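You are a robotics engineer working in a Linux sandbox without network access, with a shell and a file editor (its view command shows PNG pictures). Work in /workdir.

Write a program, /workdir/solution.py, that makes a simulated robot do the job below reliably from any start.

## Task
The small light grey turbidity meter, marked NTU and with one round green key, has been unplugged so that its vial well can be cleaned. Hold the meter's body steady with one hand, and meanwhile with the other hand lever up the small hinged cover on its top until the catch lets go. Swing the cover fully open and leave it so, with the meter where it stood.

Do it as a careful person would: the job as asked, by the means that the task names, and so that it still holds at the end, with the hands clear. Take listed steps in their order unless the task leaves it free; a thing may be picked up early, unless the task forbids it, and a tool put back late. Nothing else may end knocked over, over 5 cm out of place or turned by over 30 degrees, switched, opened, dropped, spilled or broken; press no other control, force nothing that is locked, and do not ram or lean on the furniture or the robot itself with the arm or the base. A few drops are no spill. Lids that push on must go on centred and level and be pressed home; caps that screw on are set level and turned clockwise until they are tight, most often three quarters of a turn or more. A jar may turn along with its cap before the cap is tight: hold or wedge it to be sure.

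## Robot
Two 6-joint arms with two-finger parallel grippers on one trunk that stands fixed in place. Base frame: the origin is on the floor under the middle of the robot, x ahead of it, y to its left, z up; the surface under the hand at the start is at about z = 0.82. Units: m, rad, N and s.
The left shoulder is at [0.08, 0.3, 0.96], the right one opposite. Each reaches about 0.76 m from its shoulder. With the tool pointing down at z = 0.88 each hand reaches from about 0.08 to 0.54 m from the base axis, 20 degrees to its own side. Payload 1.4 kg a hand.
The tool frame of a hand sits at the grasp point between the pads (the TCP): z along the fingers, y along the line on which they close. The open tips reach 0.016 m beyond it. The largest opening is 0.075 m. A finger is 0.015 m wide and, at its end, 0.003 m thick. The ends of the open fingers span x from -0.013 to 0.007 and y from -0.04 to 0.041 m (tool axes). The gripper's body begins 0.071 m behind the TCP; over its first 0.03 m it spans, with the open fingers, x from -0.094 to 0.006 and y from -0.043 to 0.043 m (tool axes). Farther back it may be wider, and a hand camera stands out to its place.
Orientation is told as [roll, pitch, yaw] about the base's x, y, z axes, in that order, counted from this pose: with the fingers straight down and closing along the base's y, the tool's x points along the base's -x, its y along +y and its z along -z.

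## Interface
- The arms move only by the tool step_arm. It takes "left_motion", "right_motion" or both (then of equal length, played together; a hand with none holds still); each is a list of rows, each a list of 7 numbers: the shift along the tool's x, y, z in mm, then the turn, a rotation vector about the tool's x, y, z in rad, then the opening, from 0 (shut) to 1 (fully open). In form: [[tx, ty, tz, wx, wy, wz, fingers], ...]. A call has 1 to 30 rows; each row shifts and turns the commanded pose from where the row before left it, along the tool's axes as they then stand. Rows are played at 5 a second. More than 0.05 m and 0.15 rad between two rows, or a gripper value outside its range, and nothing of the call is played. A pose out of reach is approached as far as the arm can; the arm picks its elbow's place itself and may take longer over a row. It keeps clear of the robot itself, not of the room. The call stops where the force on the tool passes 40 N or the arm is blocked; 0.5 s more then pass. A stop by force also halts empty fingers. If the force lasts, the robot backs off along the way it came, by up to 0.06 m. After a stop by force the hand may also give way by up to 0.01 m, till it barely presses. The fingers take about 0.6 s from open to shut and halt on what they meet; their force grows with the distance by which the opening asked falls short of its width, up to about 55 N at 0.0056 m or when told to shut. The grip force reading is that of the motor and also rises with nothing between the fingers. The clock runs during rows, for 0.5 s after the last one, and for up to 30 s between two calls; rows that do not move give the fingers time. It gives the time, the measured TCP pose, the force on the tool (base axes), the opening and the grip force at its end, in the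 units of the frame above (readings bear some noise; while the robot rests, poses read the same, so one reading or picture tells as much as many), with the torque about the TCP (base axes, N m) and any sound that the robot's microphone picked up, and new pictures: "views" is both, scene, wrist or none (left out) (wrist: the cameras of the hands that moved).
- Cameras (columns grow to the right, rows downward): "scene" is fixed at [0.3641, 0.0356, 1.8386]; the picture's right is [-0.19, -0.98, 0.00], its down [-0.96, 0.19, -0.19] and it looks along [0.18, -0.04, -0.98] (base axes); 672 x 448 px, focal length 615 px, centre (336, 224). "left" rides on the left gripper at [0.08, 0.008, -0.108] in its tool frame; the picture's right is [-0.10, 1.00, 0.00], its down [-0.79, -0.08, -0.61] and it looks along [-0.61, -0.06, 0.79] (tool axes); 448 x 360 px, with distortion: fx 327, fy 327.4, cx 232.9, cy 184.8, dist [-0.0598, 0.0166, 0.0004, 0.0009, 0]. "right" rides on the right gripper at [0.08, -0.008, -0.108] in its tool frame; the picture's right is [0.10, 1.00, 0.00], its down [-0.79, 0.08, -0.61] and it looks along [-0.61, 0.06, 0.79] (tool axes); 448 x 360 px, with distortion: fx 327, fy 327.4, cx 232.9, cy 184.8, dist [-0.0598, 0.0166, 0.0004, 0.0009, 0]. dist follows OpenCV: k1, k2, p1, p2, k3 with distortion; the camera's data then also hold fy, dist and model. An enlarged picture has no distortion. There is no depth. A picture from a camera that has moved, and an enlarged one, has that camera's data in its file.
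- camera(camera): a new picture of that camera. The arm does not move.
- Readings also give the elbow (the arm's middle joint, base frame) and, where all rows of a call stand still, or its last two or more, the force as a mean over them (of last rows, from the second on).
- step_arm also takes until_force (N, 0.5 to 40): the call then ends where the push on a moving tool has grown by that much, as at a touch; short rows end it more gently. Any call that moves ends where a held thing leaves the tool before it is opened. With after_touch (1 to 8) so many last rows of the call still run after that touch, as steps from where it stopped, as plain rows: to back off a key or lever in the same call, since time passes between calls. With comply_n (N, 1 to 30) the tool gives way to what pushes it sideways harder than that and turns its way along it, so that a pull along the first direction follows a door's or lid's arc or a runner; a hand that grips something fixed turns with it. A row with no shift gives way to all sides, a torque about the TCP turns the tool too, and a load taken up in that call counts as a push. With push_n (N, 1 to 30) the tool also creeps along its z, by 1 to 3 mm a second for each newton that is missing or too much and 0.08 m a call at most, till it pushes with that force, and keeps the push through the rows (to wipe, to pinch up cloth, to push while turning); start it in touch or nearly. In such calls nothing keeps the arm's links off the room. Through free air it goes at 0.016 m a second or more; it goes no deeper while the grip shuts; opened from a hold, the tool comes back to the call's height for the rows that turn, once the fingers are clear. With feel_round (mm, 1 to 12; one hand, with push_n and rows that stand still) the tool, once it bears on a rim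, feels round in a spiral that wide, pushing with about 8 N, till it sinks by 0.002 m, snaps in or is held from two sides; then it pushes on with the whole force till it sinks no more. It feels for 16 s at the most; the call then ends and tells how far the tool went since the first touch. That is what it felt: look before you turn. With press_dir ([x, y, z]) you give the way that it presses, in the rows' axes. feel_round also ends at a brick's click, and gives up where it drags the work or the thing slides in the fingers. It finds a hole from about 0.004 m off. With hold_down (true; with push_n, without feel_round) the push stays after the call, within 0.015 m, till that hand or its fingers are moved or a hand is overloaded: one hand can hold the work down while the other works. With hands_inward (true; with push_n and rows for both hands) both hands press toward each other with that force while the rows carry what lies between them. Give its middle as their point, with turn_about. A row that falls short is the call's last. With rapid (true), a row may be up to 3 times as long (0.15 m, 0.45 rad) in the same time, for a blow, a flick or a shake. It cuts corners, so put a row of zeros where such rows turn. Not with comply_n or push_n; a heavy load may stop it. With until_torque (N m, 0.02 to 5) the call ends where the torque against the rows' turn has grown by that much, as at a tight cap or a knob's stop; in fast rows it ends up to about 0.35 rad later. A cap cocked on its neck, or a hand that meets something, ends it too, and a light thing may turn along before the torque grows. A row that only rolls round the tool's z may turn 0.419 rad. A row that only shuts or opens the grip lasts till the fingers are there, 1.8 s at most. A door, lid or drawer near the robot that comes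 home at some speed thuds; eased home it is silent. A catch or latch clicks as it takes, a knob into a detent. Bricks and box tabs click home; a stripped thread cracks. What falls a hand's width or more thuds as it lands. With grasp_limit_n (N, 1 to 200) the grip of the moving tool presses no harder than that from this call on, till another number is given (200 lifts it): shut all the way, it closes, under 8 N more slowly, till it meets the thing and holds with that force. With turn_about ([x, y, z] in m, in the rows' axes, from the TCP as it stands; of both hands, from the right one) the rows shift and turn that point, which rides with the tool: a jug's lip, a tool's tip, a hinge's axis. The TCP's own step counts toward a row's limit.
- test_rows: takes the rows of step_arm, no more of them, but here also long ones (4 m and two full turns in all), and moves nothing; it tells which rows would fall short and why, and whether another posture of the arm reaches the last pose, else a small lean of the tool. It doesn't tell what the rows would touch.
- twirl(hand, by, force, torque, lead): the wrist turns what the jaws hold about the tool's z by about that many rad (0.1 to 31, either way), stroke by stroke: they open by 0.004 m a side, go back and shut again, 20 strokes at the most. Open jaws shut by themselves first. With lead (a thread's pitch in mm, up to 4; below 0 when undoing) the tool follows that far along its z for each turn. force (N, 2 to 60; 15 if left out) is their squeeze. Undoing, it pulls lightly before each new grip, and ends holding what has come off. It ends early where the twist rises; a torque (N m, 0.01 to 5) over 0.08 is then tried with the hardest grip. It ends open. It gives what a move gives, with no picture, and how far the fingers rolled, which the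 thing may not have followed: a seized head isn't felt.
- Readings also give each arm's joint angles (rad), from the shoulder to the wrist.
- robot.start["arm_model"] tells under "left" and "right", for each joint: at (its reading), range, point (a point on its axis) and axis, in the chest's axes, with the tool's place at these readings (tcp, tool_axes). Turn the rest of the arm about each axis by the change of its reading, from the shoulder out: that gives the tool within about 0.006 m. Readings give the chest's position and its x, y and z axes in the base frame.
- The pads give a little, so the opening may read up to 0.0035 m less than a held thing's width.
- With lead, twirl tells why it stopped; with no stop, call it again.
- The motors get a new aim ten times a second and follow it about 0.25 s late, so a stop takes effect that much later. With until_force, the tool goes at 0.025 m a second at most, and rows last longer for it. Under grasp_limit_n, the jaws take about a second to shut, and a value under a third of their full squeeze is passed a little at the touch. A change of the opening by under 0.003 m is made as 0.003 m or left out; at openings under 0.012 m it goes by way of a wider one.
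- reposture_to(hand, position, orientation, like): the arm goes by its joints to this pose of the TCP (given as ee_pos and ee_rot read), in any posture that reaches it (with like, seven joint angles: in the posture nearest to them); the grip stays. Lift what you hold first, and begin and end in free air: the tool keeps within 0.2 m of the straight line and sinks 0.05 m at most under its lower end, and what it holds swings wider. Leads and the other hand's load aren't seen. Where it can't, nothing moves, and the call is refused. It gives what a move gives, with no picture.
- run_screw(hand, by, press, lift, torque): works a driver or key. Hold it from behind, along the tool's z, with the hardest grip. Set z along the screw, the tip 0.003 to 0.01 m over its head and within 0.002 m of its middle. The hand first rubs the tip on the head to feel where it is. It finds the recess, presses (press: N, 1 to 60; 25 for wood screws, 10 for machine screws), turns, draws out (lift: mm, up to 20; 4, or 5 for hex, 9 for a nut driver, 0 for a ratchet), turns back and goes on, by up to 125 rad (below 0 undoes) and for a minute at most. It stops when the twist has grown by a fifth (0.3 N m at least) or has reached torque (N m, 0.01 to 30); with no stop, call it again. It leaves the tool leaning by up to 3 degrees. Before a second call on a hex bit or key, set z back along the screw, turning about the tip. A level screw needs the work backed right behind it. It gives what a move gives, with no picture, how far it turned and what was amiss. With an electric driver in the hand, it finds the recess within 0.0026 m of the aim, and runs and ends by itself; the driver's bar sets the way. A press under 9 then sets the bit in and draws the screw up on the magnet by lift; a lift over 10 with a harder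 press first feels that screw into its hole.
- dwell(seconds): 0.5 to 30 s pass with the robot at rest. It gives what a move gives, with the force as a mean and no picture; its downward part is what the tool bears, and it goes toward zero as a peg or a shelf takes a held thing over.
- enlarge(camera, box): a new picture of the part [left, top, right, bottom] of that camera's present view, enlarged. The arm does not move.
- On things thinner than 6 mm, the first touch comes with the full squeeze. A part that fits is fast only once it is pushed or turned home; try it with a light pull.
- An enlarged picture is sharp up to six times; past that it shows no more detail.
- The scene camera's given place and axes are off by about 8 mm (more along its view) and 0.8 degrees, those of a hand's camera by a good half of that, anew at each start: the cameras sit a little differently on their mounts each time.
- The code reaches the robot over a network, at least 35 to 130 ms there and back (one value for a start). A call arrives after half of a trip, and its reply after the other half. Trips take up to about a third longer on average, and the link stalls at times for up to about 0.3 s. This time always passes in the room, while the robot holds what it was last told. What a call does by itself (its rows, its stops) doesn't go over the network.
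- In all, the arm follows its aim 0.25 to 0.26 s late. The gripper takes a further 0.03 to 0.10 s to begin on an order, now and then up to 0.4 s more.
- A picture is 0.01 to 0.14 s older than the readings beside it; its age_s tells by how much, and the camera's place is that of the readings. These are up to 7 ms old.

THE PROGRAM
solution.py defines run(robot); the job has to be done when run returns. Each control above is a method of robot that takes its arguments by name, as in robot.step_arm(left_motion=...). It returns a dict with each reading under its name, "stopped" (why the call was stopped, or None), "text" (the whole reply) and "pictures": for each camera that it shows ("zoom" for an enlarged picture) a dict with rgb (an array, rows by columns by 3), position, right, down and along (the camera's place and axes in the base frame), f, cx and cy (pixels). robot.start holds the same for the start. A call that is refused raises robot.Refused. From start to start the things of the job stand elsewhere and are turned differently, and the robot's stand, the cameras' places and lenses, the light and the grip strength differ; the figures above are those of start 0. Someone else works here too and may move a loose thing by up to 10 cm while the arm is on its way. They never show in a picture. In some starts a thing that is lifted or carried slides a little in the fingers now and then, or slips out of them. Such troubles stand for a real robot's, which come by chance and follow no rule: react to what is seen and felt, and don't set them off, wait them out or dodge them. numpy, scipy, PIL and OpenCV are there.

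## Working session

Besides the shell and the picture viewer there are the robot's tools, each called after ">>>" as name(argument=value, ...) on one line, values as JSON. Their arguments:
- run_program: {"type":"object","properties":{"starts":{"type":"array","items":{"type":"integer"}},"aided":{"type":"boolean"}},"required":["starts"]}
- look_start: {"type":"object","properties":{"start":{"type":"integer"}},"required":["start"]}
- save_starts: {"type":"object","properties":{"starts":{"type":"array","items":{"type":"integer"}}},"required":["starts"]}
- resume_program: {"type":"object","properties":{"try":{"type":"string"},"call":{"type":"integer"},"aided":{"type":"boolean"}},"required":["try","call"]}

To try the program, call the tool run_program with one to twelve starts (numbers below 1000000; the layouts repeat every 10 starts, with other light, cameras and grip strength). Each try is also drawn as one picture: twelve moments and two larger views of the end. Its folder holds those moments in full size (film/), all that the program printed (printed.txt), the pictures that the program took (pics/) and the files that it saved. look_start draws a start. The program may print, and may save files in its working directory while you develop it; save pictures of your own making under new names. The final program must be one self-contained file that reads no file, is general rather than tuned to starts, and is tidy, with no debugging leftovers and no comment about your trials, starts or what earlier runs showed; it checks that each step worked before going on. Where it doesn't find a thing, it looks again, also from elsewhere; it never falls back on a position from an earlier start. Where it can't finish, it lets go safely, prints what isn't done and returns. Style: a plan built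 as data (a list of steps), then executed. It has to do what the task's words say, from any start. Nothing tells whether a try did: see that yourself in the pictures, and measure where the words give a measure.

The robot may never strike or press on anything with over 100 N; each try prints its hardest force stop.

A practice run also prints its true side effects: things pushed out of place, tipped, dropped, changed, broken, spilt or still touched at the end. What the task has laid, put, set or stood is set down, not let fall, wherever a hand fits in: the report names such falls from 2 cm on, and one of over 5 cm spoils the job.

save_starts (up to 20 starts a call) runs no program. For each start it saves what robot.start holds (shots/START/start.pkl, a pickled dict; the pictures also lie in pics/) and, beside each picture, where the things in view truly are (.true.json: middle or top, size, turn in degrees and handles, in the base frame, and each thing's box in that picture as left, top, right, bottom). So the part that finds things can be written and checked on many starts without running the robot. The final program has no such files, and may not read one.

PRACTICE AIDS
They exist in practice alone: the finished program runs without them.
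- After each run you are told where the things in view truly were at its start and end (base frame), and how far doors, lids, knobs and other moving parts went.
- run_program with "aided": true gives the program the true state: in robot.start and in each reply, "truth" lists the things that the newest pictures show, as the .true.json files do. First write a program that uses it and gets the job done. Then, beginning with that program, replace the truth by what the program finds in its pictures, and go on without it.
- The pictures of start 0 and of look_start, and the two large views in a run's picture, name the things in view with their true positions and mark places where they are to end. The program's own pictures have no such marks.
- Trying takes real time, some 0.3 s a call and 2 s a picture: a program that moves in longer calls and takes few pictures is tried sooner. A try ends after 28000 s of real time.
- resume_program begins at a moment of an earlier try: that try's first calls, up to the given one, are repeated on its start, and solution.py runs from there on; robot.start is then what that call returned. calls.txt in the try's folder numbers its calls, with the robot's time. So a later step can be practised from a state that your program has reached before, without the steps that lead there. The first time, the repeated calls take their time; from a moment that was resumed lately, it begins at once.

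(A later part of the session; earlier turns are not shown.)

>>> run_program(starts=[7310,48121,905532,2673,66404,318885,15946,770217,83758,429069])

```text
start 7310: the program ran to its end; ended at 144 s after 70 calls; force stops 0; side effects: none; picture: runs/025_start7310/film.png
truly, at the start (base frame, m): turbidity meter middle [0.599, -0.018, 0.862], turned -10.0 degrees; turbidity meter lid middle [0.609, 0.038, 0.933], turned to -0.0 degrees (shut 0.0, open 90.0); cuvette middle [0.33, 0.273, 0.849], turned -84.0 degrees; cuvette middle [0.33, 0.247, 0.849], turned -113.0 degrees; extraction flask middle [0.31, -0.36, 0.873], turned -90.0 degrees; cuvette middle [0.33, 0.22, 0.849], turned -113.0 degrees; cuvette rack middle [0.33, 0.22, 0.831], turned -90.0 degrees; cuvette middle [0.33, 0.194, 0.849], turned -89.0 degrees; bottle-top dispenser middle [0.538, -0.259, 0.97], turned -91.0 degrees; turbidity meter power key middle [0.543, -0.102, 0.874], slid to -0.0 (shut 0.0, open 0.002); turbidity meter read key middle [0.622, -0.116, 0.874], slid to -0.0 (shut 0.0, open 0.002); bottle-top dispenser plunger middle [0.572, -0.259, 1.165], slid to -0.0 (shut 0.0, open 0.035); bench centrifuge middle [0.606, -0.6, 0.93], turned -90.0 degrees; spectrophotometer middle [0.635, 0.58, 0.905], turned -90.0 degrees; turbidity meter cord middle [0.721, 0.037, 0.847]; bench centrifuge lid middle [0.649, -0.6, 1.054], turned to -0.0 degrees (shut 0.0, open 88.0)
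truly, at the end (base frame, m): turbidity meter middle [0.599, -0.018, 0.862], turned -10.0 degrees; turbidity meter lid middle [0.621, 0.101, 0.949], turned to 90.0 degrees (shut 0.0, open 90.0); extraction flask middle [0.31, -0.36, 0.873], turned -90.0 degrees; cuvette middle [0.33, 0.194, 0.849], turned -89.0 degrees; cuvette rack middle [0.33, 0.22, 0.831], turned -90.0 degrees; bottle-top dispenser middle [0.538, -0.259, 0.97], turned -91.0 degrees; bottle-top dispenser plunger middle [0.572, -0.259, 1.165], slid to -0.0 (shut 0.0, open 0.035); turbidity meter power key middle [0.543, -0.102, 0.874], slid to -0.0 (shut 0.0, open 0.002); turbidity meter read key middle [0.622, -0.116, 0.874], slid to -0.0 (shut 0.0, open 0.002); bench centrifuge middle [0.606, -0.6, 0.93], turned -90.0 degrees; bench centrifuge lid middle [0.649, -0.6, 1.054], turned to -0.0 degrees (shut 0.0, open 88.0); spectrophotometer middle [0.635, 0.58, 0.905], turned -90.0 degrees
truly, parts that move: turbidity meter lid turns from 0 (shut) to 90 (open) degrees: -0 at the start, -0 to 90 on the way, 90 at the end; turbidity meter power key slides from 0 (shut) to 2 (open) mm: -0 at the start, -0 to -0 on the way, -0 at the end; turbidity meter read key slides from 0 (shut) to 2 (open) mm: -0 at the start, -0 to -0 on the way, -0 at the end; bottle-top dispenser plunger slides from 0 (shut) to 35 (open) mm: -0 at the start, -0 to -0 on the way, -0 at the end; bench centrifuge lid turns from 0 (shut) to 88 (open) degrees: -0 at the start, -0 to -0 on the way, -0 at the end; spectrophotometer wavelength dial turns from 0 (shut) to 270 (open) degrees: 0 at the start, 0 to 0 on the way, 0 at the end; spectrophotometer power key slides from 0 (shut) to 2 (open) mm: -0 at the start, -0 to -0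 on the way, -0 at the end; spectrophotometer read key slides from 0 (shut) to 2 (open) mm: -0 at the start, -0 to -0 on the way, -0 at the end
The cover is fully open and the hands are clear.

start 48121: the program ran to its end; ended at 219 s after 107 calls; force stops 0; side effects: none; picture: runs/025_start48121/film.png
truly, at the start (base frame, m): turbidity meter middle [0.536, -0.005, 0.862], turned -87.0 degrees; turbidity meter lid middle [0.593, -0.003, 0.933], turned to -0.0 degrees (shut 0.0, open 90.0); cuvette middle [0.33, 0.273, 0.849], turned -84.0 degrees; cuvette middle [0.33, 0.247, 0.849], turned -113.0 degrees; extraction flask middle [0.31, -0.36, 0.873], turned -90.0 degrees; cuvette middle [0.33, 0.22, 0.849], turned -113.0 degrees; cuvette rack middle [0.33, 0.22, 0.831], turned -90.0 degrees; cuvette middle [0.33, 0.194, 0.849], turned -89.0 degrees; bottle-top dispenser middle [0.536, -0.26, 0.97], turned -90.0 degrees; turbidity meter read key middle [0.445, -0.05, 0.874], slid to -0.0 (shut 0.0, open 0.002); turbidity meter power key middle [0.441, 0.03, 0.874], slid to -0.0 (shut 0.0, open 0.002); bottle-top dispenser plunger middle [0.57, -0.26, 1.165], slid to -0.0 (shut 0.0, open 0.035); bench centrifuge middle [0.606, -0.6, 0.93], turned -90.0 degrees; spectrophotometer middle [0.635, 0.58, 0.905], turned -90.0 degrees; turbidity meter cord middle [0.718, -0.096, 0.835]
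truly, at the end (base frame, m): turbidity meter middle [0.536, -0.005, 0.862], turned -87.0 degrees; turbidity meter lid middle [0.657, 0.0, 0.949], turned to 90.0 degrees (shut 0.0, open 90.0); cuvette middle [0.33, 0.273, 0.849], turned -84.0 degrees; cuvette middle [0.33, 0.247, 0.849], turned -113.0 degrees; cuvette middle [0.33, 0.22, 0.849], turned -113.0 degrees; cuvette middle [0.33, 0.194, 0.849], turned -89.0 degrees; cuvette rack middle [0.33, 0.22, 0.831], turned -90.0 degrees; bottle-top dispenser volume dial middle [0.57, -0.298, 1.063], turned to 90.0 degrees (shut 0.0, open 180.0); bottle-top dispenser middle [0.536, -0.26, 0.97], turned -90.0 degrees; bottle-top dispenser plunger middle [0.57, -0.26, 1.165], slid to -0.0 (shut 0.0, open 0.035); turbidity meter read key middle [0.445, -0.05, 0.874], slid to -0.0 (shut 0.0, open 0.002); turbidity meter power key middle [0.442, 0.03, 0.874], slid to -0.0 (shut 0.0, open 0.002); bench centrifuge middle [0.606, -0.6, 0.93], turned -90.0 degrees; spectrophotometer middle [0.635, 0.58, 0.905], turned -90.0 degrees; bench centrifuge lid middle [0.649, -0.6, 1.054], turned to -0.0 degrees (shut 0.0, open 88.0)
truly, parts that move: turbidity meter lid turns from 0 (shut) to 90 (open) degrees: -0 at the start, -0 to 90 on the way, 90 at the end; turbidity meter read key slides from 0 (shut) to 2 (open) mm: -0 at the start, -0 to -0 on the way, -0 at the end; turbidity meter power key slides from 0 (shut) to 2 (open) mm: -0 at the start, -0 to -0 on the way, -0 at the end; bottle-top dispenser plunger slides from 0 (shut) to 35 (open) mm: -0 at the start, -0 to -0 on the way, -0 at the end; spectrophotometer wavelength dial turns from 0 (shut) to 270 (open) degrees: 0 at the start, 0 to 0 on the way, 0 at the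 end; spectrophotometer power key slides from 0 (shut) to 2 (open) mm: -0 at the start, -0 to -0 on the way, -0 at the end; spectrophotometer read key slides from 0 (shut) to 2 (open) mm: -0 at the start, -0 to -0 on the way, -0 at the end; bottle-top dispenser volume dial turns from 0 (shut) to 180 (open) degrees: 90 at the start, 90 to 90 on the way, 90 at the end
The cover is fully open and the hands are clear.

start 905532: the program ran to its end; ended at 208 s after 107 calls; force stops 0; side effects: none; picture: runs/025_start905532/film.png
truly, at the start (base frame, m): turbidity meter middle [0.475, -0.004, 0.862], turned -94.0 degrees; turbidity meter lid middle [0.532, -0.008, 0.933], turned to -0.0 degrees (shut 0.0, open 90.0); cuvette middle [0.48, 0.273, 0.849], turned -84.0 degrees; cuvette middle [0.48, 0.247, 0.849], turned -113.0 degrees; cuvette middle [0.48, 0.22, 0.849], turned -113.0 degrees; cuvette rack middle [0.48, 0.22, 0.831], turned -90.0 degrees; cuvette middle [0.48, 0.194, 0.849], turned -89.0 degrees; extraction flask middle [0.46, -0.36, 0.873], turned -90.0 degrees; turbidity meter power key middle [0.386, 0.043, 0.874], slid to -0.0 (shut 0.0, open 0.002); turbidity meter read key middle [0.379, -0.036, 0.874], slid to -0.0 (shut 0.0, open 0.002); spectrophotometer wavelength dial middle [0.668, 0.425, 0.953], turned to 0.0 degrees (shut 0.0, open 270.0); photometry cupboard left drawer middle [0.591, 0.4, 0.67], slid to 0.0 (shut 0.0, open 0.39); centrifuge cupboard left drawer middle [0.591, -0.4, 0.67], slid to 0.0 (shut 0.0, open 0.39); spectrophotometer power key middle [0.747, 0.4, 0.97], slid to -0.0 (shut 0.0, open 0.002); bottle-top dispenser middle [0.686, -0.26, 0.97], turned -90.0 degrees; photometry cupboard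 right drawer middle [0.591, 0.0, 0.67], slid to 0.0 (shut 0.0, open 0.39)
truly, at the end (base frame, m): turbidity meter middle [0.475, -0.004, 0.862], turned -94.0 degrees; turbidity meter lid middle [0.596, -0.013, 0.949], turned to 90.0 degrees (shut 0.0, open 90.0); extraction flask middle [0.46, -0.36, 0.873], turned -90.0 degrees; cuvette middle [0.48, 0.273, 0.849], turned -84.0 degrees; cuvette middle [0.48, 0.247, 0.849], turned -113.0 degrees; cuvette middle [0.48, 0.22, 0.849], turned -113.0 degrees; cuvette middle [0.48, 0.194, 0.849], turned -89.0 degrees; cuvette rack middle [0.48, 0.22, 0.831], turned -90.0 degrees; turbidity meter power key middle [0.386, 0.043, 0.874], slid to -0.0 (shut 0.0, open 0.002); turbidity meter read key middle [0.38, -0.036, 0.874], slid to -0.0 (shut 0.0, open 0.002); spectrophotometer wavelength dial middle [0.668, 0.425, 0.953], turned to 0.0 degrees (shut 0.0, open 270.0); bottle-top dispenser volume dial middle [0.72, -0.298, 1.063], turned to 90.0 degrees (shut 0.0, open 180.0); bottle-top dispenser middle [0.686, -0.26, 0.97], turned -90.0 degrees; bottle-top dispenser plunger middle [0.72, -0.26, 1.165], slid to -0.0 (shut 0.0, open 0.035); spectrophotometer power key middle [0.747, 0.4, 0.97], slid to -0.0 (shut 0.0, open 0.002); photometry cupboard left drawer middle [0.591, 0.4, 0.67], slid to 0.0 (shut 0.0, open 0.39)
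truly, parts that move: turbidity meter lid turns from 0 (shut) to 90 (open) degrees: -0 at the start, -0 to 90 on the way, 90 at the end; turbidity meter power key slides from 0 (shut) to 2 (open) mm: -0 at the start, -0 to -0 on the way, -0 at the end; turbidity meter read key slides from 0 (shut) to 2 (open) mm: -0 at the start, -0 to -0 on the way, -0 at the end; spectrophotometer wavelength dial turns from 0 (shut) to 270 (open) degrees: 0 at the start, 0 to 0 on the way, 0 at the end; photometry cupboard left drawer slides from 0 (shut) to 390 (open) mm: 0 at the start, 0 to 0 on the way, 0 at the end; centrifuge cupboard left drawer slides from 0 (shut) to 390 (open) mm: 0 at the start, 0 to 0 on the way, 0 at the end; spectrophotometer power key slides from 0 (shut) to 2 (open) mm: -0 at the start, -0 to -0 on the way, -0 at the end; photometry cupboard right drawer slides from 0 (shut) to 390 (open) mm: 0 at the start, 0 to 0 on the way, 0 at the end
The cover is fully open and the hands are clear.

start 2673: the program ran to its end; ended at 136 s after 65 calls; force stops 0; side effects: none; picture: runs/025_start2673/film.png
truly, at the start (base frame, m): turbidity meter middle [0.503, 0.051, 0.862], turned 23.0 degrees; turbidity meter lid middle [0.481, 0.103, 0.933], turned to -0.0 degrees (shut 0.0, open 90.0); cuvette middle [0.33, 0.297, 0.849], turned -113.0 degrees; cuvette middle [0.33, 0.323, 0.849], turned -84.0 degrees; cuvette middle [0.33, 0.27, 0.849], turned -113.0 degrees; cuvette rack middle [0.33, 0.27, 0.831], turned -90.0 degrees; extraction flask middle [0.31, -0.31, 0.873], turned -90.0 degrees; cuvette middle [0.33, 0.244, 0.849], turned -89.0 degrees; turbidity meter plug middle [0.5, 0.228, 0.85], turned 17.0 degrees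; bottle-top dispenser middle [0.536, -0.21, 0.97], turned -90.0 degrees; turbidity meter cord middle [0.522, 0.146, 0.851]; spectrophotometer wavelength dial middle [0.518, 0.475, 0.953], turned to 0.0 degrees (shut 0.0, open 270.0); centrifuge cupboard left drawer middle [0.441, -0.35, 0.67], slid to 0.0 (shut 0.0, open 0.39); bottle-top dispenser volume dial middle [0.57, -0.248, 1.063], turned to 90.0 degrees (shut 0.0, open 180.0); spectrophotometer power key middle [0.597, 0.45, 0.97], slid to -0.0 (shut 0.0, open 0.002); photometry cupboard left drawer middle [0.441, 0.45, 0.67], slid to 0.0 (shut 0.0, open 0.39)
truly, at the end (base frame, m): turbidity meter middle [0.503, 0.051, 0.862], turned 23.0 degrees; turbidity meter lid middle [0.455, 0.162, 0.949], turned to 90.0 degrees (shut 0.0, open 90.0); cuvette middle [0.33, 0.297, 0.849], turned -113.0 degrees; cuvette middle [0.33, 0.323, 0.849], turned -84.0 degrees; cuvette middle [0.33, 0.27, 0.849], turned -113.0 degrees; extraction flask middle [0.31, -0.31, 0.873], turned -90.0 degrees; cuvette middle [0.33, 0.244, 0.849], turned -89.0 degrees; cuvette rack middle [0.33, 0.27, 0.831], turned -90.0 degrees; bottle-top dispenser volume dial middle [0.57, -0.248, 1.063], turned to 90.0 degrees (shut 0.0, open 180.0); turbidity meter plug middle [0.502, 0.227, 0.853], turned 19.0 degrees; spectrophotometer wavelength dial middle [0.518, 0.475, 0.953], turned to 0.0 degrees (shut 0.0, open 270.0); bottle-top dispenser middle [0.536, -0.21, 0.97], turned -90.0 degrees; bottle-top dispenser plunger middle [0.57, -0.21, 1.165], slid to -0.0 (shut 0.0, open 0.035); turbidity meter cord middle [0.523, 0.145, 0.851]; spectrophotometer power key middle [0.597, 0.45, 0.97], slid to -0.0 (shut 0.0, open 0.002); turbidity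 meter power key middle [0.503, -0.05, 0.874], slid to -0.0 (shut 0.0, open 0.002)
truly, parts that move: turbidity meter lid turns from 0 (shut) to 90 (open) degrees: -0 at the start, -0 to 90 on the way, 90 at the end; spectrophotometer wavelength dial turns from 0 (shut) to 270 (open) degrees: 0 at the start, 0 to 0 on the way, 0 at the end; centrifuge cupboard left drawer slides from 0 (shut) to 390 (open) mm: 0 at the start, 0 to 0 on the way, 0 at the end; bottle-top dispenser volume dial turns from 0 (shut) to 180 (open) degrees: 90 at the start, 90 to 90 on the way, 90 at the end; spectrophotometer power key slides from 0 (shut) to 2 (open) mm: -0 at the start, -0 to -0 on the way, -0 at the end; photometry cupboard left drawer slides from 0 (shut) to 390 (open) mm: 0 at the start, 0 to 0 on the way, 0 at the end; turbidity meter power key slides from 0 (shut) to 2 (open) mm: -0 at the start, -0 to -0 on the way, -0 at the end; bottle-top dispenser plunger slides from 0 (shut) to 35 (open) mm: -0 at the start, -0 to -0 on the way, -0 at the end
The cover is fully open and the hands are clear.

start 66404: the program ran to its end; ended at 140 s after 71 calls; force stops 0; side effects: none; picture: runs/025_start66404/film.png
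truly, at the start (base frame, m): turbidity meter middle [0.535, 0.152, 0.862], turned 147.0 degrees; turbidity meter lid middle [0.504, 0.104, 0.933], turned to -0.0 degrees (shut 0.0, open 90.0); cuvette middle [0.33, 0.294, 0.849], turned -89.0 degrees; cuvette middle [0.33, 0.32, 0.849], turned -113.0 degrees; cuvette rack middle [0.33, 0.32, 0.831], turned -90.0 degrees; extraction flask middle [0.31, -0.26, 0.873], turned -90.0 degrees; turbidity meter read key middle [0.552, 0.252, 0.874], slid to -0.0 (shut 0.0, open 0.002); bottle-top dispenser middle [0.536, -0.16, 0.97], turned -90.0 degrees; turbidity meter power key middle [0.619, 0.208, 0.874], slid to -0.0 (shut 0.0, open 0.002); turbidity meter cord middle [0.562, 0.039, 0.835]; turbidity meter plug middle [0.645, -0.007, 0.842], turned -15.0 degrees; bench centrifuge middle [0.606, -0.5, 0.93], turned -90.0 degrees; spectrophotometer middle [0.635, 0.68, 0.905], turned -90.0 degrees
truly, at the end (base frame, m): turbidity meter middle [0.535, 0.152, 0.862], turned 147.0 degrees; turbidity meter lid middle [0.469, 0.051, 0.949], turned to 90.0 degrees (shut 0.0, open 90.0); cuvette middle [0.33, 0.294, 0.849], turned -89.0 degrees; cuvette middle [0.33, 0.32, 0.849], turned -113.0 degrees; cuvette middle [0.33, 0.347, 0.849], turned -113.0 degrees; extraction flask middle [0.31, -0.26, 0.873], turned -90.0 degrees; cuvette middle [0.33, 0.373, 0.849], turned -84.0 degrees; cuvette rack middle [0.33, 0.32, 0.831], turned -90.0 degrees; turbidity meter read key middle [0.552, 0.251, 0.874], slid to -0.0 (shut 0.0, open 0.002); bottle-top dispenser middle [0.536, -0.16, 0.97], turned -90.0 degrees; bottle-top dispenser plunger middle [0.57, -0.16, 1.165], slid to -0.0 (shut 0.0, open 0.035); turbidity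 meter power key middle [0.619, 0.208, 0.874], slid to -0.0 (shut 0.0, open 0.002); turbidity meter cord middle [0.562, 0.039, 0.835]; bench centrifuge middle [0.606, -0.5, 0.93], turned -90.0 degrees; bench centrifuge lid middle [0.649, -0.5, 1.054], turned to -0.0 degrees (shut 0.0, open 88.0); turbidity meter plug middle [0.645, -0.007, 0.842], turned -15.0 degrees
truly, parts that move: turbidity meter lid turns from 0 (shut) to 90 (open) degrees: -0 at the start, -0 to 90 on the way, 90 at the end; turbidity meter read key slides from 0 (shut) to 2 (open) mm: -0 at the start, -0 to -0 on the way, -0 at the end; turbidity meter power key slides from 0 (shut) to 2 (open) mm: -0 at the start, -0 to -0 on the way, -0 at the end; spectrophotometer wavelength dial turns from 0 (shut) to 270 (open) degrees: 0 at the start, 0 to 0 on the way, 0 at the end; spectrophotometer power key slides from 0 (shut) to 2 (open) mm: -0 at the start, -0 to -0 on the way, -0 at the end; bottle-top dispenser volume dial turns from 0 (shut) to 180 (open) degrees: 90 at the start, 90 to 90 on the way, 90 at the end; bottle-top dispenser plunger slides from 0 (shut) to 35 (open) mm: -0 at the start, -0 to -0 on the way, -0 at the end; bench centrifuge lid turns from 0 (shut) to 88 (open) degrees: -0 at the start, -0 to -0 on the way, -0 at the end
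The cover is fully open and the hands are clear.

start 318885: the program ran to its end; ended at 221 s after 110 calls; force stops 0; side effects: none; picture: runs/025_start318885/film.png
truly, at the start (base frame, m): turbidity meter middle [0.503, 0.069, 0.862], turned -170.0 degrees; turbidity meter lid middle [0.513, 0.013, 0.933], turned to -0.0 degrees (shut 0.0, open 90.0); cuvette middle [0.38, 0.294, 0.849], turned -89.0 degrees; cuvette middle [0.38, 0.32, 0.849], turned -113.0 degrees; extraction flask middle [0.36, -0.26, 0.873], turned -90.0 degrees; cuvette rack middle [0.38, 0.32, 0.831], turned -90.0 degrees; cuvette middle [0.38, 0.347, 0.849], turned -113.0 degrees; cuvette middle [0.38, 0.373, 0.849], turned -84.0 degrees; turbidity meter read key middle [0.447, 0.153, 0.874], slid to -0.0 (shut 0.0, open 0.002); turbidity meter power key middle [0.526, 0.167, 0.874], slid to -0.0 (shut 0.0, open 0.002); bottle-top dispenser middle [0.586, -0.16, 0.97], turned -90.0 degrees; centrifuge cupboard left drawer middle [0.491, -0.3, 0.67], slid to 0.0 (shut 0.0, open 0.39); spectrophotometer wavelength dial middle [0.568, 0.525, 0.953], turned to 0.0 degrees (shut 0.0, open 270.0); bottle-top dispenser volume dial middle [0.62, -0.198, 1.063], turned to 90.0 degrees (shut 0.0, open 180.0); turbidity meter cord middle [0.591, -0.013, 0.836]; photometry cupboard right drawer middle [0.491, 0.1, 0.67], slid to 0.0 (shut 0.0, open 0.39)
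truly, at the end (base frame, m): turbidity meter middle [0.503, 0.069, 0.862], turned -170.0 degrees; turbidity meter lid middle [0.525, -0.05, 0.949], turned to 90.0 degrees (shut 0.0, open 90.0); extraction flask middle [0.36, -0.26, 0.873], turned -90.0 degrees; cuvette middle [0.38, 0.294, 0.849], turned -89.0 degrees; cuvette middle [0.38, 0.32, 0.849], turned -113.0 degrees; cuvette middle [0.38, 0.347, 0.849], turned -113.0 degrees; cuvette middle [0.38, 0.373, 0.849], turned -84.0 degrees; cuvette rack middle [0.38, 0.32, 0.831], turned -90.0 degrees; turbidity meter read key middle [0.447, 0.153, 0.874], slid to -0.0 (shut 0.0, open 0.002); turbidity meter power key middle [0.526, 0.167, 0.874], slid to -0.0 (shut 0.0, open 0.002); bottle-top dispenser volume dial middle [0.62, -0.198, 1.063], turned to 90.0 degrees (shut 0.0, open 180.0); bottle-top dispenser middle [0.586, -0.16, 0.97], turned -90.0 degrees; spectrophotometer wavelength dial middle [0.568, 0.525, 0.953], turned to 0.0 degrees (shut 0.0, open 270.0); bottle-top dispenser plunger middle [0.62, -0.16, 1.165], slid to -0.0 (shut 0.0, open 0.035); turbidity meter cord middle [0.591, -0.013, 0.836]; centrifuge cupboard left drawer middle [0.491, -0.3, 0.67], slid to 0.0 (shut 0.0, open 0.39)
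truly, parts that move: turbidity meter lid turns from 0 (shut) to 90 (open) degrees: -0 at the start, -0 to 90 on the way, 90 at the end; turbidity meter read key slides from 0 (shut) to 2 (open) mm: -0 at the start, -0 to -0 on the way, -0 at the end; turbidity meter power key slides from 0 (shut) to 2 (open) mm: -0 at the start, -0 to -0 on the way, -0 at the end; centrifuge cupboard left drawer slides from 0 (shut) to 390 (open) mm: 0 at the start, 0 to 0 on the way, 0 at the end; spectrophotometer wavelength dial turns from 0 (shut) to 270 (open) degrees: 0 at the start, 0 to 0 on the way, 0 at the end; bottle-top dispenser volume dial turns from 0 (shut) to 180 (open) degrees: 90 at the start, 90 to 90 on the way, 90 at the end; photometry cupboard right drawer slides from 0 (shut) to 390 (open) mm: 0 at the start, 0 to 0 on the way, 0 at the end; bottle-top dispenser plunger slides from 0 (shut) to 35 (open) mm: -0 at the start, -0 to -0 on the way, -0 at the end
The cover is fully open and the hands are clear.

start 15946: the program ran to its end; ended at 230 s after 114 calls; force stops 0; side effects: none; picture: runs/025_start15946/film.png
truly, at the start (base frame, m): turbidity meter middle [0.532, 0.083, 0.862], turned -96.0 degrees; turbidity meter lid middle [0.589, 0.076, 0.933], turned to -0.0 degrees (shut 0.0, open 90.0); cuvette middle [0.33, 0.273, 0.849], turned -84.0 degrees; cuvette middle [0.33, 0.247, 0.849], turned -113.0 degrees; cuvette middle [0.33, 0.22, 0.849], turned -113.0 degrees; extraction flask middle [0.31, -0.36, 0.873], turned -90.0 degrees; cuvette rack middle [0.33, 0.22, 0.831], turned -90.0 degrees; cuvette middle [0.33, 0.194, 0.849], turned -89.0 degrees; turbidity meter power key middle [0.444, 0.133, 0.874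], slid to -0.0 (shut 0.0, open 0.002); bottle-top dispenser middle [0.536, -0.26, 0.97], turned -90.0 degrees; turbidity meter read key middle [0.435, 0.053, 0.874], slid to -0.0 (shut 0.0, open 0.002); bench centrifuge middle [0.606, -0.6, 0.93], turned -90.0 degrees; spectrophotometer middle [0.635, 0.58, 0.905], turned -90.0 degrees
truly, at the end (base frame, m): turbidity meter middle [0.532, 0.082, 0.862], turned -96.0 degrees; turbidity meter lid middle [0.652, 0.069, 0.949], turned to 90.0 degrees (shut 0.0, open 90.0); cuvette middle [0.33, 0.273, 0.849], turned -84.0 degrees; cuvette middle [0.33, 0.247, 0.849], turned -113.0 degrees; cuvette middle [0.33, 0.22, 0.849], turned -113.0 degrees; cuvette middle [0.33, 0.194, 0.849], turned -89.0 degrees; cuvette rack middle [0.33, 0.22, 0.831], turned -90.0 degrees; turbidity meter power key middle [0.444, 0.133, 0.874], slid to -0.0 (shut 0.0, open 0.002); bottle-top dispenser middle [0.536, -0.26, 0.97], turned -90.0 degrees; turbidity meter read key middle [0.436, 0.053, 0.874], slid to -0.0 (shut 0.0, open 0.002); bench centrifuge middle [0.606, -0.6, 0.93], turned -90.0 degrees; bench centrifuge lid middle [0.649, -0.6, 1.054], turned to -0.0 degrees (shut 0.0, open 88.0); spectrophotometer middle [0.635, 0.58, 0.905], turned -90.0 degrees
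truly, parts that move: turbidity meter lid turns from 0 (shut) to 90 (open) degrees: -0 at the start, -0 to 90 on the way, 90 at the end; turbidity meter power key slides from 0 (shut) to 2 (open) mm: -0 at the start, -0 to -0 on the way, -0 at the end; turbidity meter read key slides from 0 (shut) to 2 (open) mm: -0 at the start, -0 to -0 on the way, -0 at the end; spectrophotometer wavelength dial turns from 0 (shut) to 270 (open) degrees: 0 at the start, 0 to 0 on the way, 0 at the end; spectrophotometer power key slides from 0 (shut) to 2 (open) mm: -0 at the start, -0 to -0 on the way, -0 at the end; spectrophotometer read key slides from 0 (shut) to 2 (open) mm: -0 at the start, -0 to -0 on the way, -0 at the end; bottle-top dispenser volume dial turns from 0 (shut) to 180 (open) degrees: 90 at the start, 90 to 90 on the way, 90 at the end; bottle-top dispenser plunger slides from 0 (shut) to 35 (open) mm: -0 at the start, -0 to -0 on the way, -0 at the end
The cover is fully open and the hands are clear.

start 770217: the program ran to its end; ended at 138 s after 65 calls; force stops 0; side effects: none; picture: runs/025_start770217/film.png
truly, at the start (base frame, m): turbidity meter middle [0.572, 0.044, 0.862], turned 74.0 degrees; turbidity meter lid middle [0.517, 0.06, 0.933], turned to -0.0 degrees (shut 0.0, open 90.0); cuvette middle [0.33, 0.273, 0.849], turned -84.0 degrees; cuvette middle [0.33, 0.247, 0.849], turned -113.0 degrees; extraction flask middle [0.31, -0.36, 0.873], turned -90.0 degrees; cuvette middle [0.33, 0.22, 0.849], turned -113.0 degrees; cuvette rack middle [0.33, 0.22, 0.831], turned -90.0 degrees; cuvette middle [0.33, 0.194, 0.849], turned -89.0 degrees; turbidity meter plug middle [0.397, 0.156, 0.841], turned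 32.0 degrees; bottle-top dispenser middle [0.536, -0.26, 0.97], turned -90.0 degrees; turbidity meter cord middle [0.48, 0.125, 0.837]; spectrophotometer power key middle [0.597, 0.4, 0.97], slid to -0.0 (shut 0.0, open 0.002); photometry cupboard left drawer middle [0.441, 0.4, 0.67], slid to 0.0 (shut 0.0, open 0.39); bottle-top dispenser volume dial middle [0.57, -0.298, 1.063], turned to 90.0 degrees (shut 0.0, open 180.0); spectrophotometer read key middle [0.522, 0.51, 0.944], slid to -0.0 (shut 0.0, open 0.002); spectrophotometer zero key middle [0.522, 0.55, 0.944], slid to -0.0 (shut 0.0, open 0.002)
truly, at the end (base frame, m): turbidity meter middle [0.572, 0.044, 0.862], turned 74.0 degrees; turbidity meter lid middle [0.455, 0.077, 0.949], turned to 90.0 degrees (shut 0.0, open 90.0); extraction flask middle [0.31, -0.36, 0.873], turned -90.0 degrees; cuvette middle [0.33, 0.273, 0.849], turned -84.0 degrees; cuvette middle [0.33, 0.247, 0.849], turned -113.0 degrees; cuvette middle [0.33, 0.22, 0.849], turned -113.0 degrees; cuvette middle [0.33, 0.194, 0.849], turned -89.0 degrees; cuvette rack middle [0.33, 0.22, 0.831], turned -90.0 degrees; turbidity meter plug middle [0.397, 0.156, 0.841], turned 32.0 degrees; bottle-top dispenser volume dial middle [0.57, -0.298, 1.063], turned to 90.0 degrees (shut 0.0, open 180.0); spectrophotometer wavelength dial middle [0.518, 0.425, 0.953], turned to 0.0 degrees (shut 0.0, open 270.0); bottle-top dispenser middle [0.536, -0.26, 0.97], turned -90.0 degrees; bottle-top dispenser plunger middle [0.57, -0.26, 1.165], slid to -0.0 (shut 0.0, open 0.035); turbidity meter cord middle [0.48, 0.125, 0.837]; spectrophotometer power key middle [0.597, 0.4, 0.97], slid to -0.0 (shut 0.0, open 0.002); spectrophotometer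 read key middle [0.522, 0.51, 0.944], slid to -0.0 (shut 0.0, open 0.002)
truly, parts that move: turbidity meter lid turns from 0 (shut) to 90 (open) degrees: -0 at the start, -0 to 90 on the way, 90 at the end; spectrophotometer power key slides from 0 (shut) to 2 (open) mm: -0 at the start, -0 to -0 on the way, -0 at the end; photometry cupboard left drawer slides from 0 (shut) to 390 (open) mm: 0 at the start, 0 to 0 on the way, 0 at the end; bottle-top dispenser volume dial turns from 0 (shut) to 180 (open) degrees: 90 at the start, 90 to 90 on the way, 90 at the end; spectrophotometer read key slides from 0 (shut) to 2 (open) mm: -0 at the start, -0 to -0 on the way, -0 at the end; spectrophotometer zero key slides from 0 (shut) to 2 (open) mm: -0 at the start, -0 to -0 on the way, -0 at the end; bottle-top dispenser plunger slides from 0 (shut) to 35 (open) mm: -0 at the start, -0 to -0 on the way, -0 at the end; spectrophotometer wavelength dial turns from 0 (shut) to 270 (open) degrees: 0 at the start, 0 to 0 on the way, 0 at the end
The cover is fully open and the hands are clear.

start 83758: the program ran to its end; ended at 139 s after 67 calls; force stops 0; side effects: none; picture: runs/025_start83758/film.png
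truly, at the start (base frame, m): turbidity meter middle [0.618, 0.143, 0.862], turned 146.0 degrees; turbidity meter lid middle [0.586, 0.096, 0.933], turned to -0.0 degrees (shut 0.0, open 90.0); cuvette middle [0.38, 0.294, 0.849], turned -89.0 degrees; cuvette middle [0.38, 0.32, 0.849], turned -113.0 degrees; extraction flask middle [0.36, -0.26, 0.873], turned -90.0 degrees; cuvette middle [0.38, 0.347, 0.849], turned -113.0 degrees; cuvette rack middle [0.38, 0.32, 0.831], turned -90.0 degrees; cuvette middle [0.38, 0.373, 0.849], turned -84.0 degrees; bottle-top dispenser middle [0.586, -0.16, 0.97], turned -90.0 degrees; turbidity meter read key middle [0.637, 0.242, 0.874], slid to -0.0 (shut 0.0, open 0.002); centrifuge cupboard left drawer middle [0.491, -0.3, 0.67], slid to 0.0 (shut 0.0, open 0.39); spectrophotometer wavelength dial middle [0.568, 0.525, 0.953], turned to 0.0 degrees (shut 0.0, open 270.0); bottle-top dispenser volume dial middle [0.62, -0.198, 1.063], turned to 90.0 degrees (shut 0.0, open 180.0); photometry cupboard left drawer middle [0.491, 0.5, 0.67], slid to 0.0 (shut 0.0, open 0.39); photometry cupboard right drawer middle [0.491, 0.1, 0.67], slid to 0.0 (shut 0.0, open 0.39); turbidity meter power key middle [0.703, 0.198, 0.874], slid to -0.0 (shut 0.0, open 0.002)
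truly, at the end (base frame, m): turbidity meter middle [0.618, 0.143, 0.862], turned 146.0 degrees; turbidity meter lid middle [0.55, 0.043, 0.949], turned to 90.0 degrees (shut 0.0, open 90.0); cuvette middle [0.38, 0.32, 0.849], turned -113.0 degrees; cuvette middle [0.38, 0.294, 0.849], turned -89.0 degrees; cuvette middle [0.38, 0.347, 0.849], turned -113.0 degrees; extraction flask middle [0.36, -0.26, 0.873], turned -90.0 degrees; cuvette middle [0.38, 0.373, 0.849], turned -84.0 degrees; cuvette rack middle [0.38, 0.32, 0.831], turned -90.0 degrees; bottle-top dispenser volume dial middle [0.62, -0.198, 1.063], turned to 90.0 degrees (shut 0.0, open 180.0); bottle-top dispenser middle [0.586, -0.16, 0.97], turned -90.0 degrees; spectrophotometer wavelength dial middle [0.568, 0.525, 0.953], turned to 0.0 degrees (shut 0.0, open 270.0); bottle-top dispenser plunger middle [0.62, -0.16, 1.165], slid to -0.0 (shut 0.0, open 0.035); turbidity meter read key middle [0.637, 0.242, 0.874], slid to -0.0 (shut 0.0, open 0.002); spectrophotometer power key middle [0.647, 0.5, 0.97], slid to -0.0 (shut 0.0, open 0.002); spectrophotometer read key middle [0.572, 0.61, 0.944], slid to -0.0 (shut 0.0, open 0.002); centrifuge cupboard left drawer middle [0.491, -0.3, 0.67], slid to 0.0 (shut 0.0, open 0.39)
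truly, parts that move: turbidity meter lid turns from 0 (shut) to 90 (open) degrees: -0 at the start, -0 to 90 on the way, 90 at the end; turbidity meter read key slides from 0 (shut) to 2 (open) mm: -0 at the start, -0 to -0 on the way, -0 at the end; centrifuge cupboard left drawer slides from 0 (shut) to 390 (open) mm: 0 at the start, 0 to 0 on the way, 0 at the end; spectrophotometer wavelength dial turns from 0 (shut) to 270 (open) degrees: 0 at the start, 0 to 0 on the way, 0 at the end; bottle-top dispenser volume dial turns from 0 (shut) to 180 (open) degrees: 90 at the start, 90 to 90 on the way, 90 at the end; photometry cupboard left drawer slides from 0 (shut) to 390 (open) mm: 0 at the start, 0 to 0 on the way, 0 at the end; photometry cupboard right drawer slides from 0 (shut) to 390 (open) mm: 0 at the start, 0 to 0 on the way, 0 at the end; turbidity meter power key slides from 0 (shut) to 2 (open) mm: -0 at the start, -0 to -0 on the way, -0 at the end
The cover is fully open and the hands are clear.

start 429069: the program ran to its end; ended at 215 s after 106 calls; force stops 0; side effects: none; picture: runs/025_start429069/film.png
truly, at the start (base frame, m): turbidity meter middle [0.613, 0.035, 0.862], turned -131.0 degrees; turbidity meter lid middle [0.656, -0.002, 0.933], turned to -0.0 degrees (shut 0.0, open 90.0); cuvette middle [0.38, 0.297, 0.849], turned -113.0 degrees; cuvette middle [0.38, 0.323, 0.849], turned -84.0 degrees; extraction flask middle [0.36, -0.31, 0.873], turned -90.0 degrees; cuvette middle [0.38, 0.27, 0.849], turned -113.0 degrees; cuvette rack middle [0.38, 0.27, 0.831], turned -90.0 degrees; cuvette middle [0.38, 0.244, 0.849], turned -89.0 degrees; bottle-top dispenser middle [0.586, -0.21, 0.97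], turned -90.0 degrees; turbidity meter power key middle [0.57, 0.127, 0.874], slid to -0.0 (shut 0.0, open 0.002); turbidity meter read key middle [0.517, 0.067, 0.874], slid to -0.0 (shut 0.0, open 0.002); bottle-top dispenser volume dial middle [0.62, -0.248, 1.063], turned to 90.0 degrees (shut 0.0, open 180.0); bench centrifuge middle [0.656, -0.55, 0.93], turned -90.0 degrees; bottle-top dispenser plunger middle [0.62, -0.21, 1.165], slid to -0.0 (shut 0.0, open 0.035); bench centrifuge lid middle [0.699, -0.55, 1.054], turned to -0.0 degrees (shut 0.0, open 88.0); turbidity meter cord middle [0.779, -0.104, 0.835]
truly, at the end (base frame, m): turbidity meter middle [0.613, 0.035, 0.862], turned -131.0 degrees; turbidity meter lid middle [0.704, -0.045, 0.949], turned to 90.0 degrees (shut 0.0, open 90.0); cuvette middle [0.38, 0.297, 0.849], turned -113.0 degrees; cuvette middle [0.38, 0.27, 0.849], turned -113.0 degrees; cuvette middle [0.38, 0.323, 0.849], turned -84.0 degrees; cuvette middle [0.38, 0.244, 0.849], turned -89.0 degrees; cuvette rack middle [0.38, 0.27, 0.831], turned -90.0 degrees; bottle-top dispenser volume dial middle [0.62, -0.248, 1.063], turned to 90.0 degrees (shut 0.0, open 180.0); bottle-top dispenser middle [0.586, -0.21, 0.97], turned -90.0 degrees; turbidity meter power key middle [0.57, 0.127, 0.874], slid to -0.0 (shut 0.0, open 0.002); turbidity meter read key middle [0.517, 0.067, 0.874], slid to -0.0 (shut 0.0, open 0.002); bottle-top dispenser plunger middle [0.62, -0.21, 1.165], slid to -0.0 (shut 0.0, open 0.035); bench centrifuge middle [0.656, -0.55, 0.93], turned -90.0 degrees; bench centrifuge lid middle [0.699, -0.55, 1.054], turned to -0.0 degrees (shut 0.0, open 88.0)
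truly, parts that move: turbidity meter lid turns from 0 (shut) to 90 (open) degrees: -0 at the start, -0 to 90 on the way, 90 at the end; turbidity meter power key slides from 0 (shut) to 2 (open) mm: -0 at the start, -0 to -0 on the way, -0 at the end; turbidity meter read key slides from 0 (shut) to 2 (open) mm: -0 at the start, -0 to -0 on the way, -0 at the end; bottle-top dispenser volume dial turns from 0 (shut) to 180 (open) degrees: 90 at the start, 90 to 90 on the way, 90 at the end; bottle-top dispenser plunger slides from 0 (shut) to 35 (open) mm: -0 at the start, -0 to -0 on the way, -0 at the end; bench centrifuge lid turns from 0 (shut) to 88 (open) degrees: -0 at the start, -0 to -0 on the way, -0 at the end; spectrophotometer wavelength dial turns from 0 (shut) to 270 (open) degrees: 0 at the start, 0 to 0 on the way, 0 at the end; spectrophotometer power key slides from 0 (shut) to 2 (open) mm: -0 at the start, -0 to -0 on the way, -0 at the end
The cover is fully open and the hands are clear.
```

```bash
cd /workdir && md5sum solution.py solution_v023.py && for d in runs/025_*; do echo "$d: $(cat $d/printed.txt | tr '\n' '|')"; done; tail -32 solution.py
```

```text
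17e45ce9cac99c12f3cb75f3ba5f7622  solution.py
17e45ce9cac99c12f3cb75f3ba5f7622  solution_v023.py
runs/025_start15946: The cover is fully open and the hands are clear.|
runs/025_start2673: The cover is fully open and the hands are clear.|
runs/025_start318885: The cover is fully open and the hands are clear.|
runs/025_start429069: The cover is fully open and the hands are clear.|
runs/025_start48121: The cover is fully open and the hands are clear.|
runs/025_start66404: The cover is fully open and the hands are clear.|
runs/025_start7310: The cover is fully open and the hands are clear.|
runs/025_start770217: The cover is fully open and the hands are clear.|
runs/025_start83758: The cover is fully open and the hands are clear.|
runs/025_start905532: The cover is fully open and the hands are clear.|
        (Job.pinch, hand),
        (Job.swing, hand, stroke),
        (Job.check_pinch, hand),
    ]


def run(robot):
    job = Job(robot)
    hands, tried = list(job.hands.values()), []
    for hand in hands:
        job.attempt(rising_plan(hand))
    for rounds_left in range(ROUNDS, -1, -1):
        cleared = [job.attempt(clearing_plan(hand)) for hand in sorted(hands, key=Hand.is_holder)]
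        if not (all(cleared) and job.attempt(looking_plan(hands))):
            continue
        if job.room.angle >= OPEN_ENOUGH:
            print("The cover is fully open and the hands are clear.")
            return
        if not rounds_left:
            break
        stroke, hold = choose_stroke_and_hold([hand.arm for hand in hands], job.room, tried)
        if stroke is None:
            print("The arms cannot reach the meter's body and its cover together.")
            break
        tried += filter(None, (stroke, hold))
        steps = holding_plan(job.hands[hold.hand], hold) if hold else []
        job.attempt(steps + stroke_plan(job.hands[stroke.hand], stroke))
    if job.room.meter is None:
        print("Not done: the meter has not been found, so its cover has not been opened.")
    else:
        print(f"Not done: the cover is open by about {np.degrees(job.room.angle):.0f} of 90 degrees"
              f"{'' if all(cleared) else ', and the hands are not clear'}.")
```

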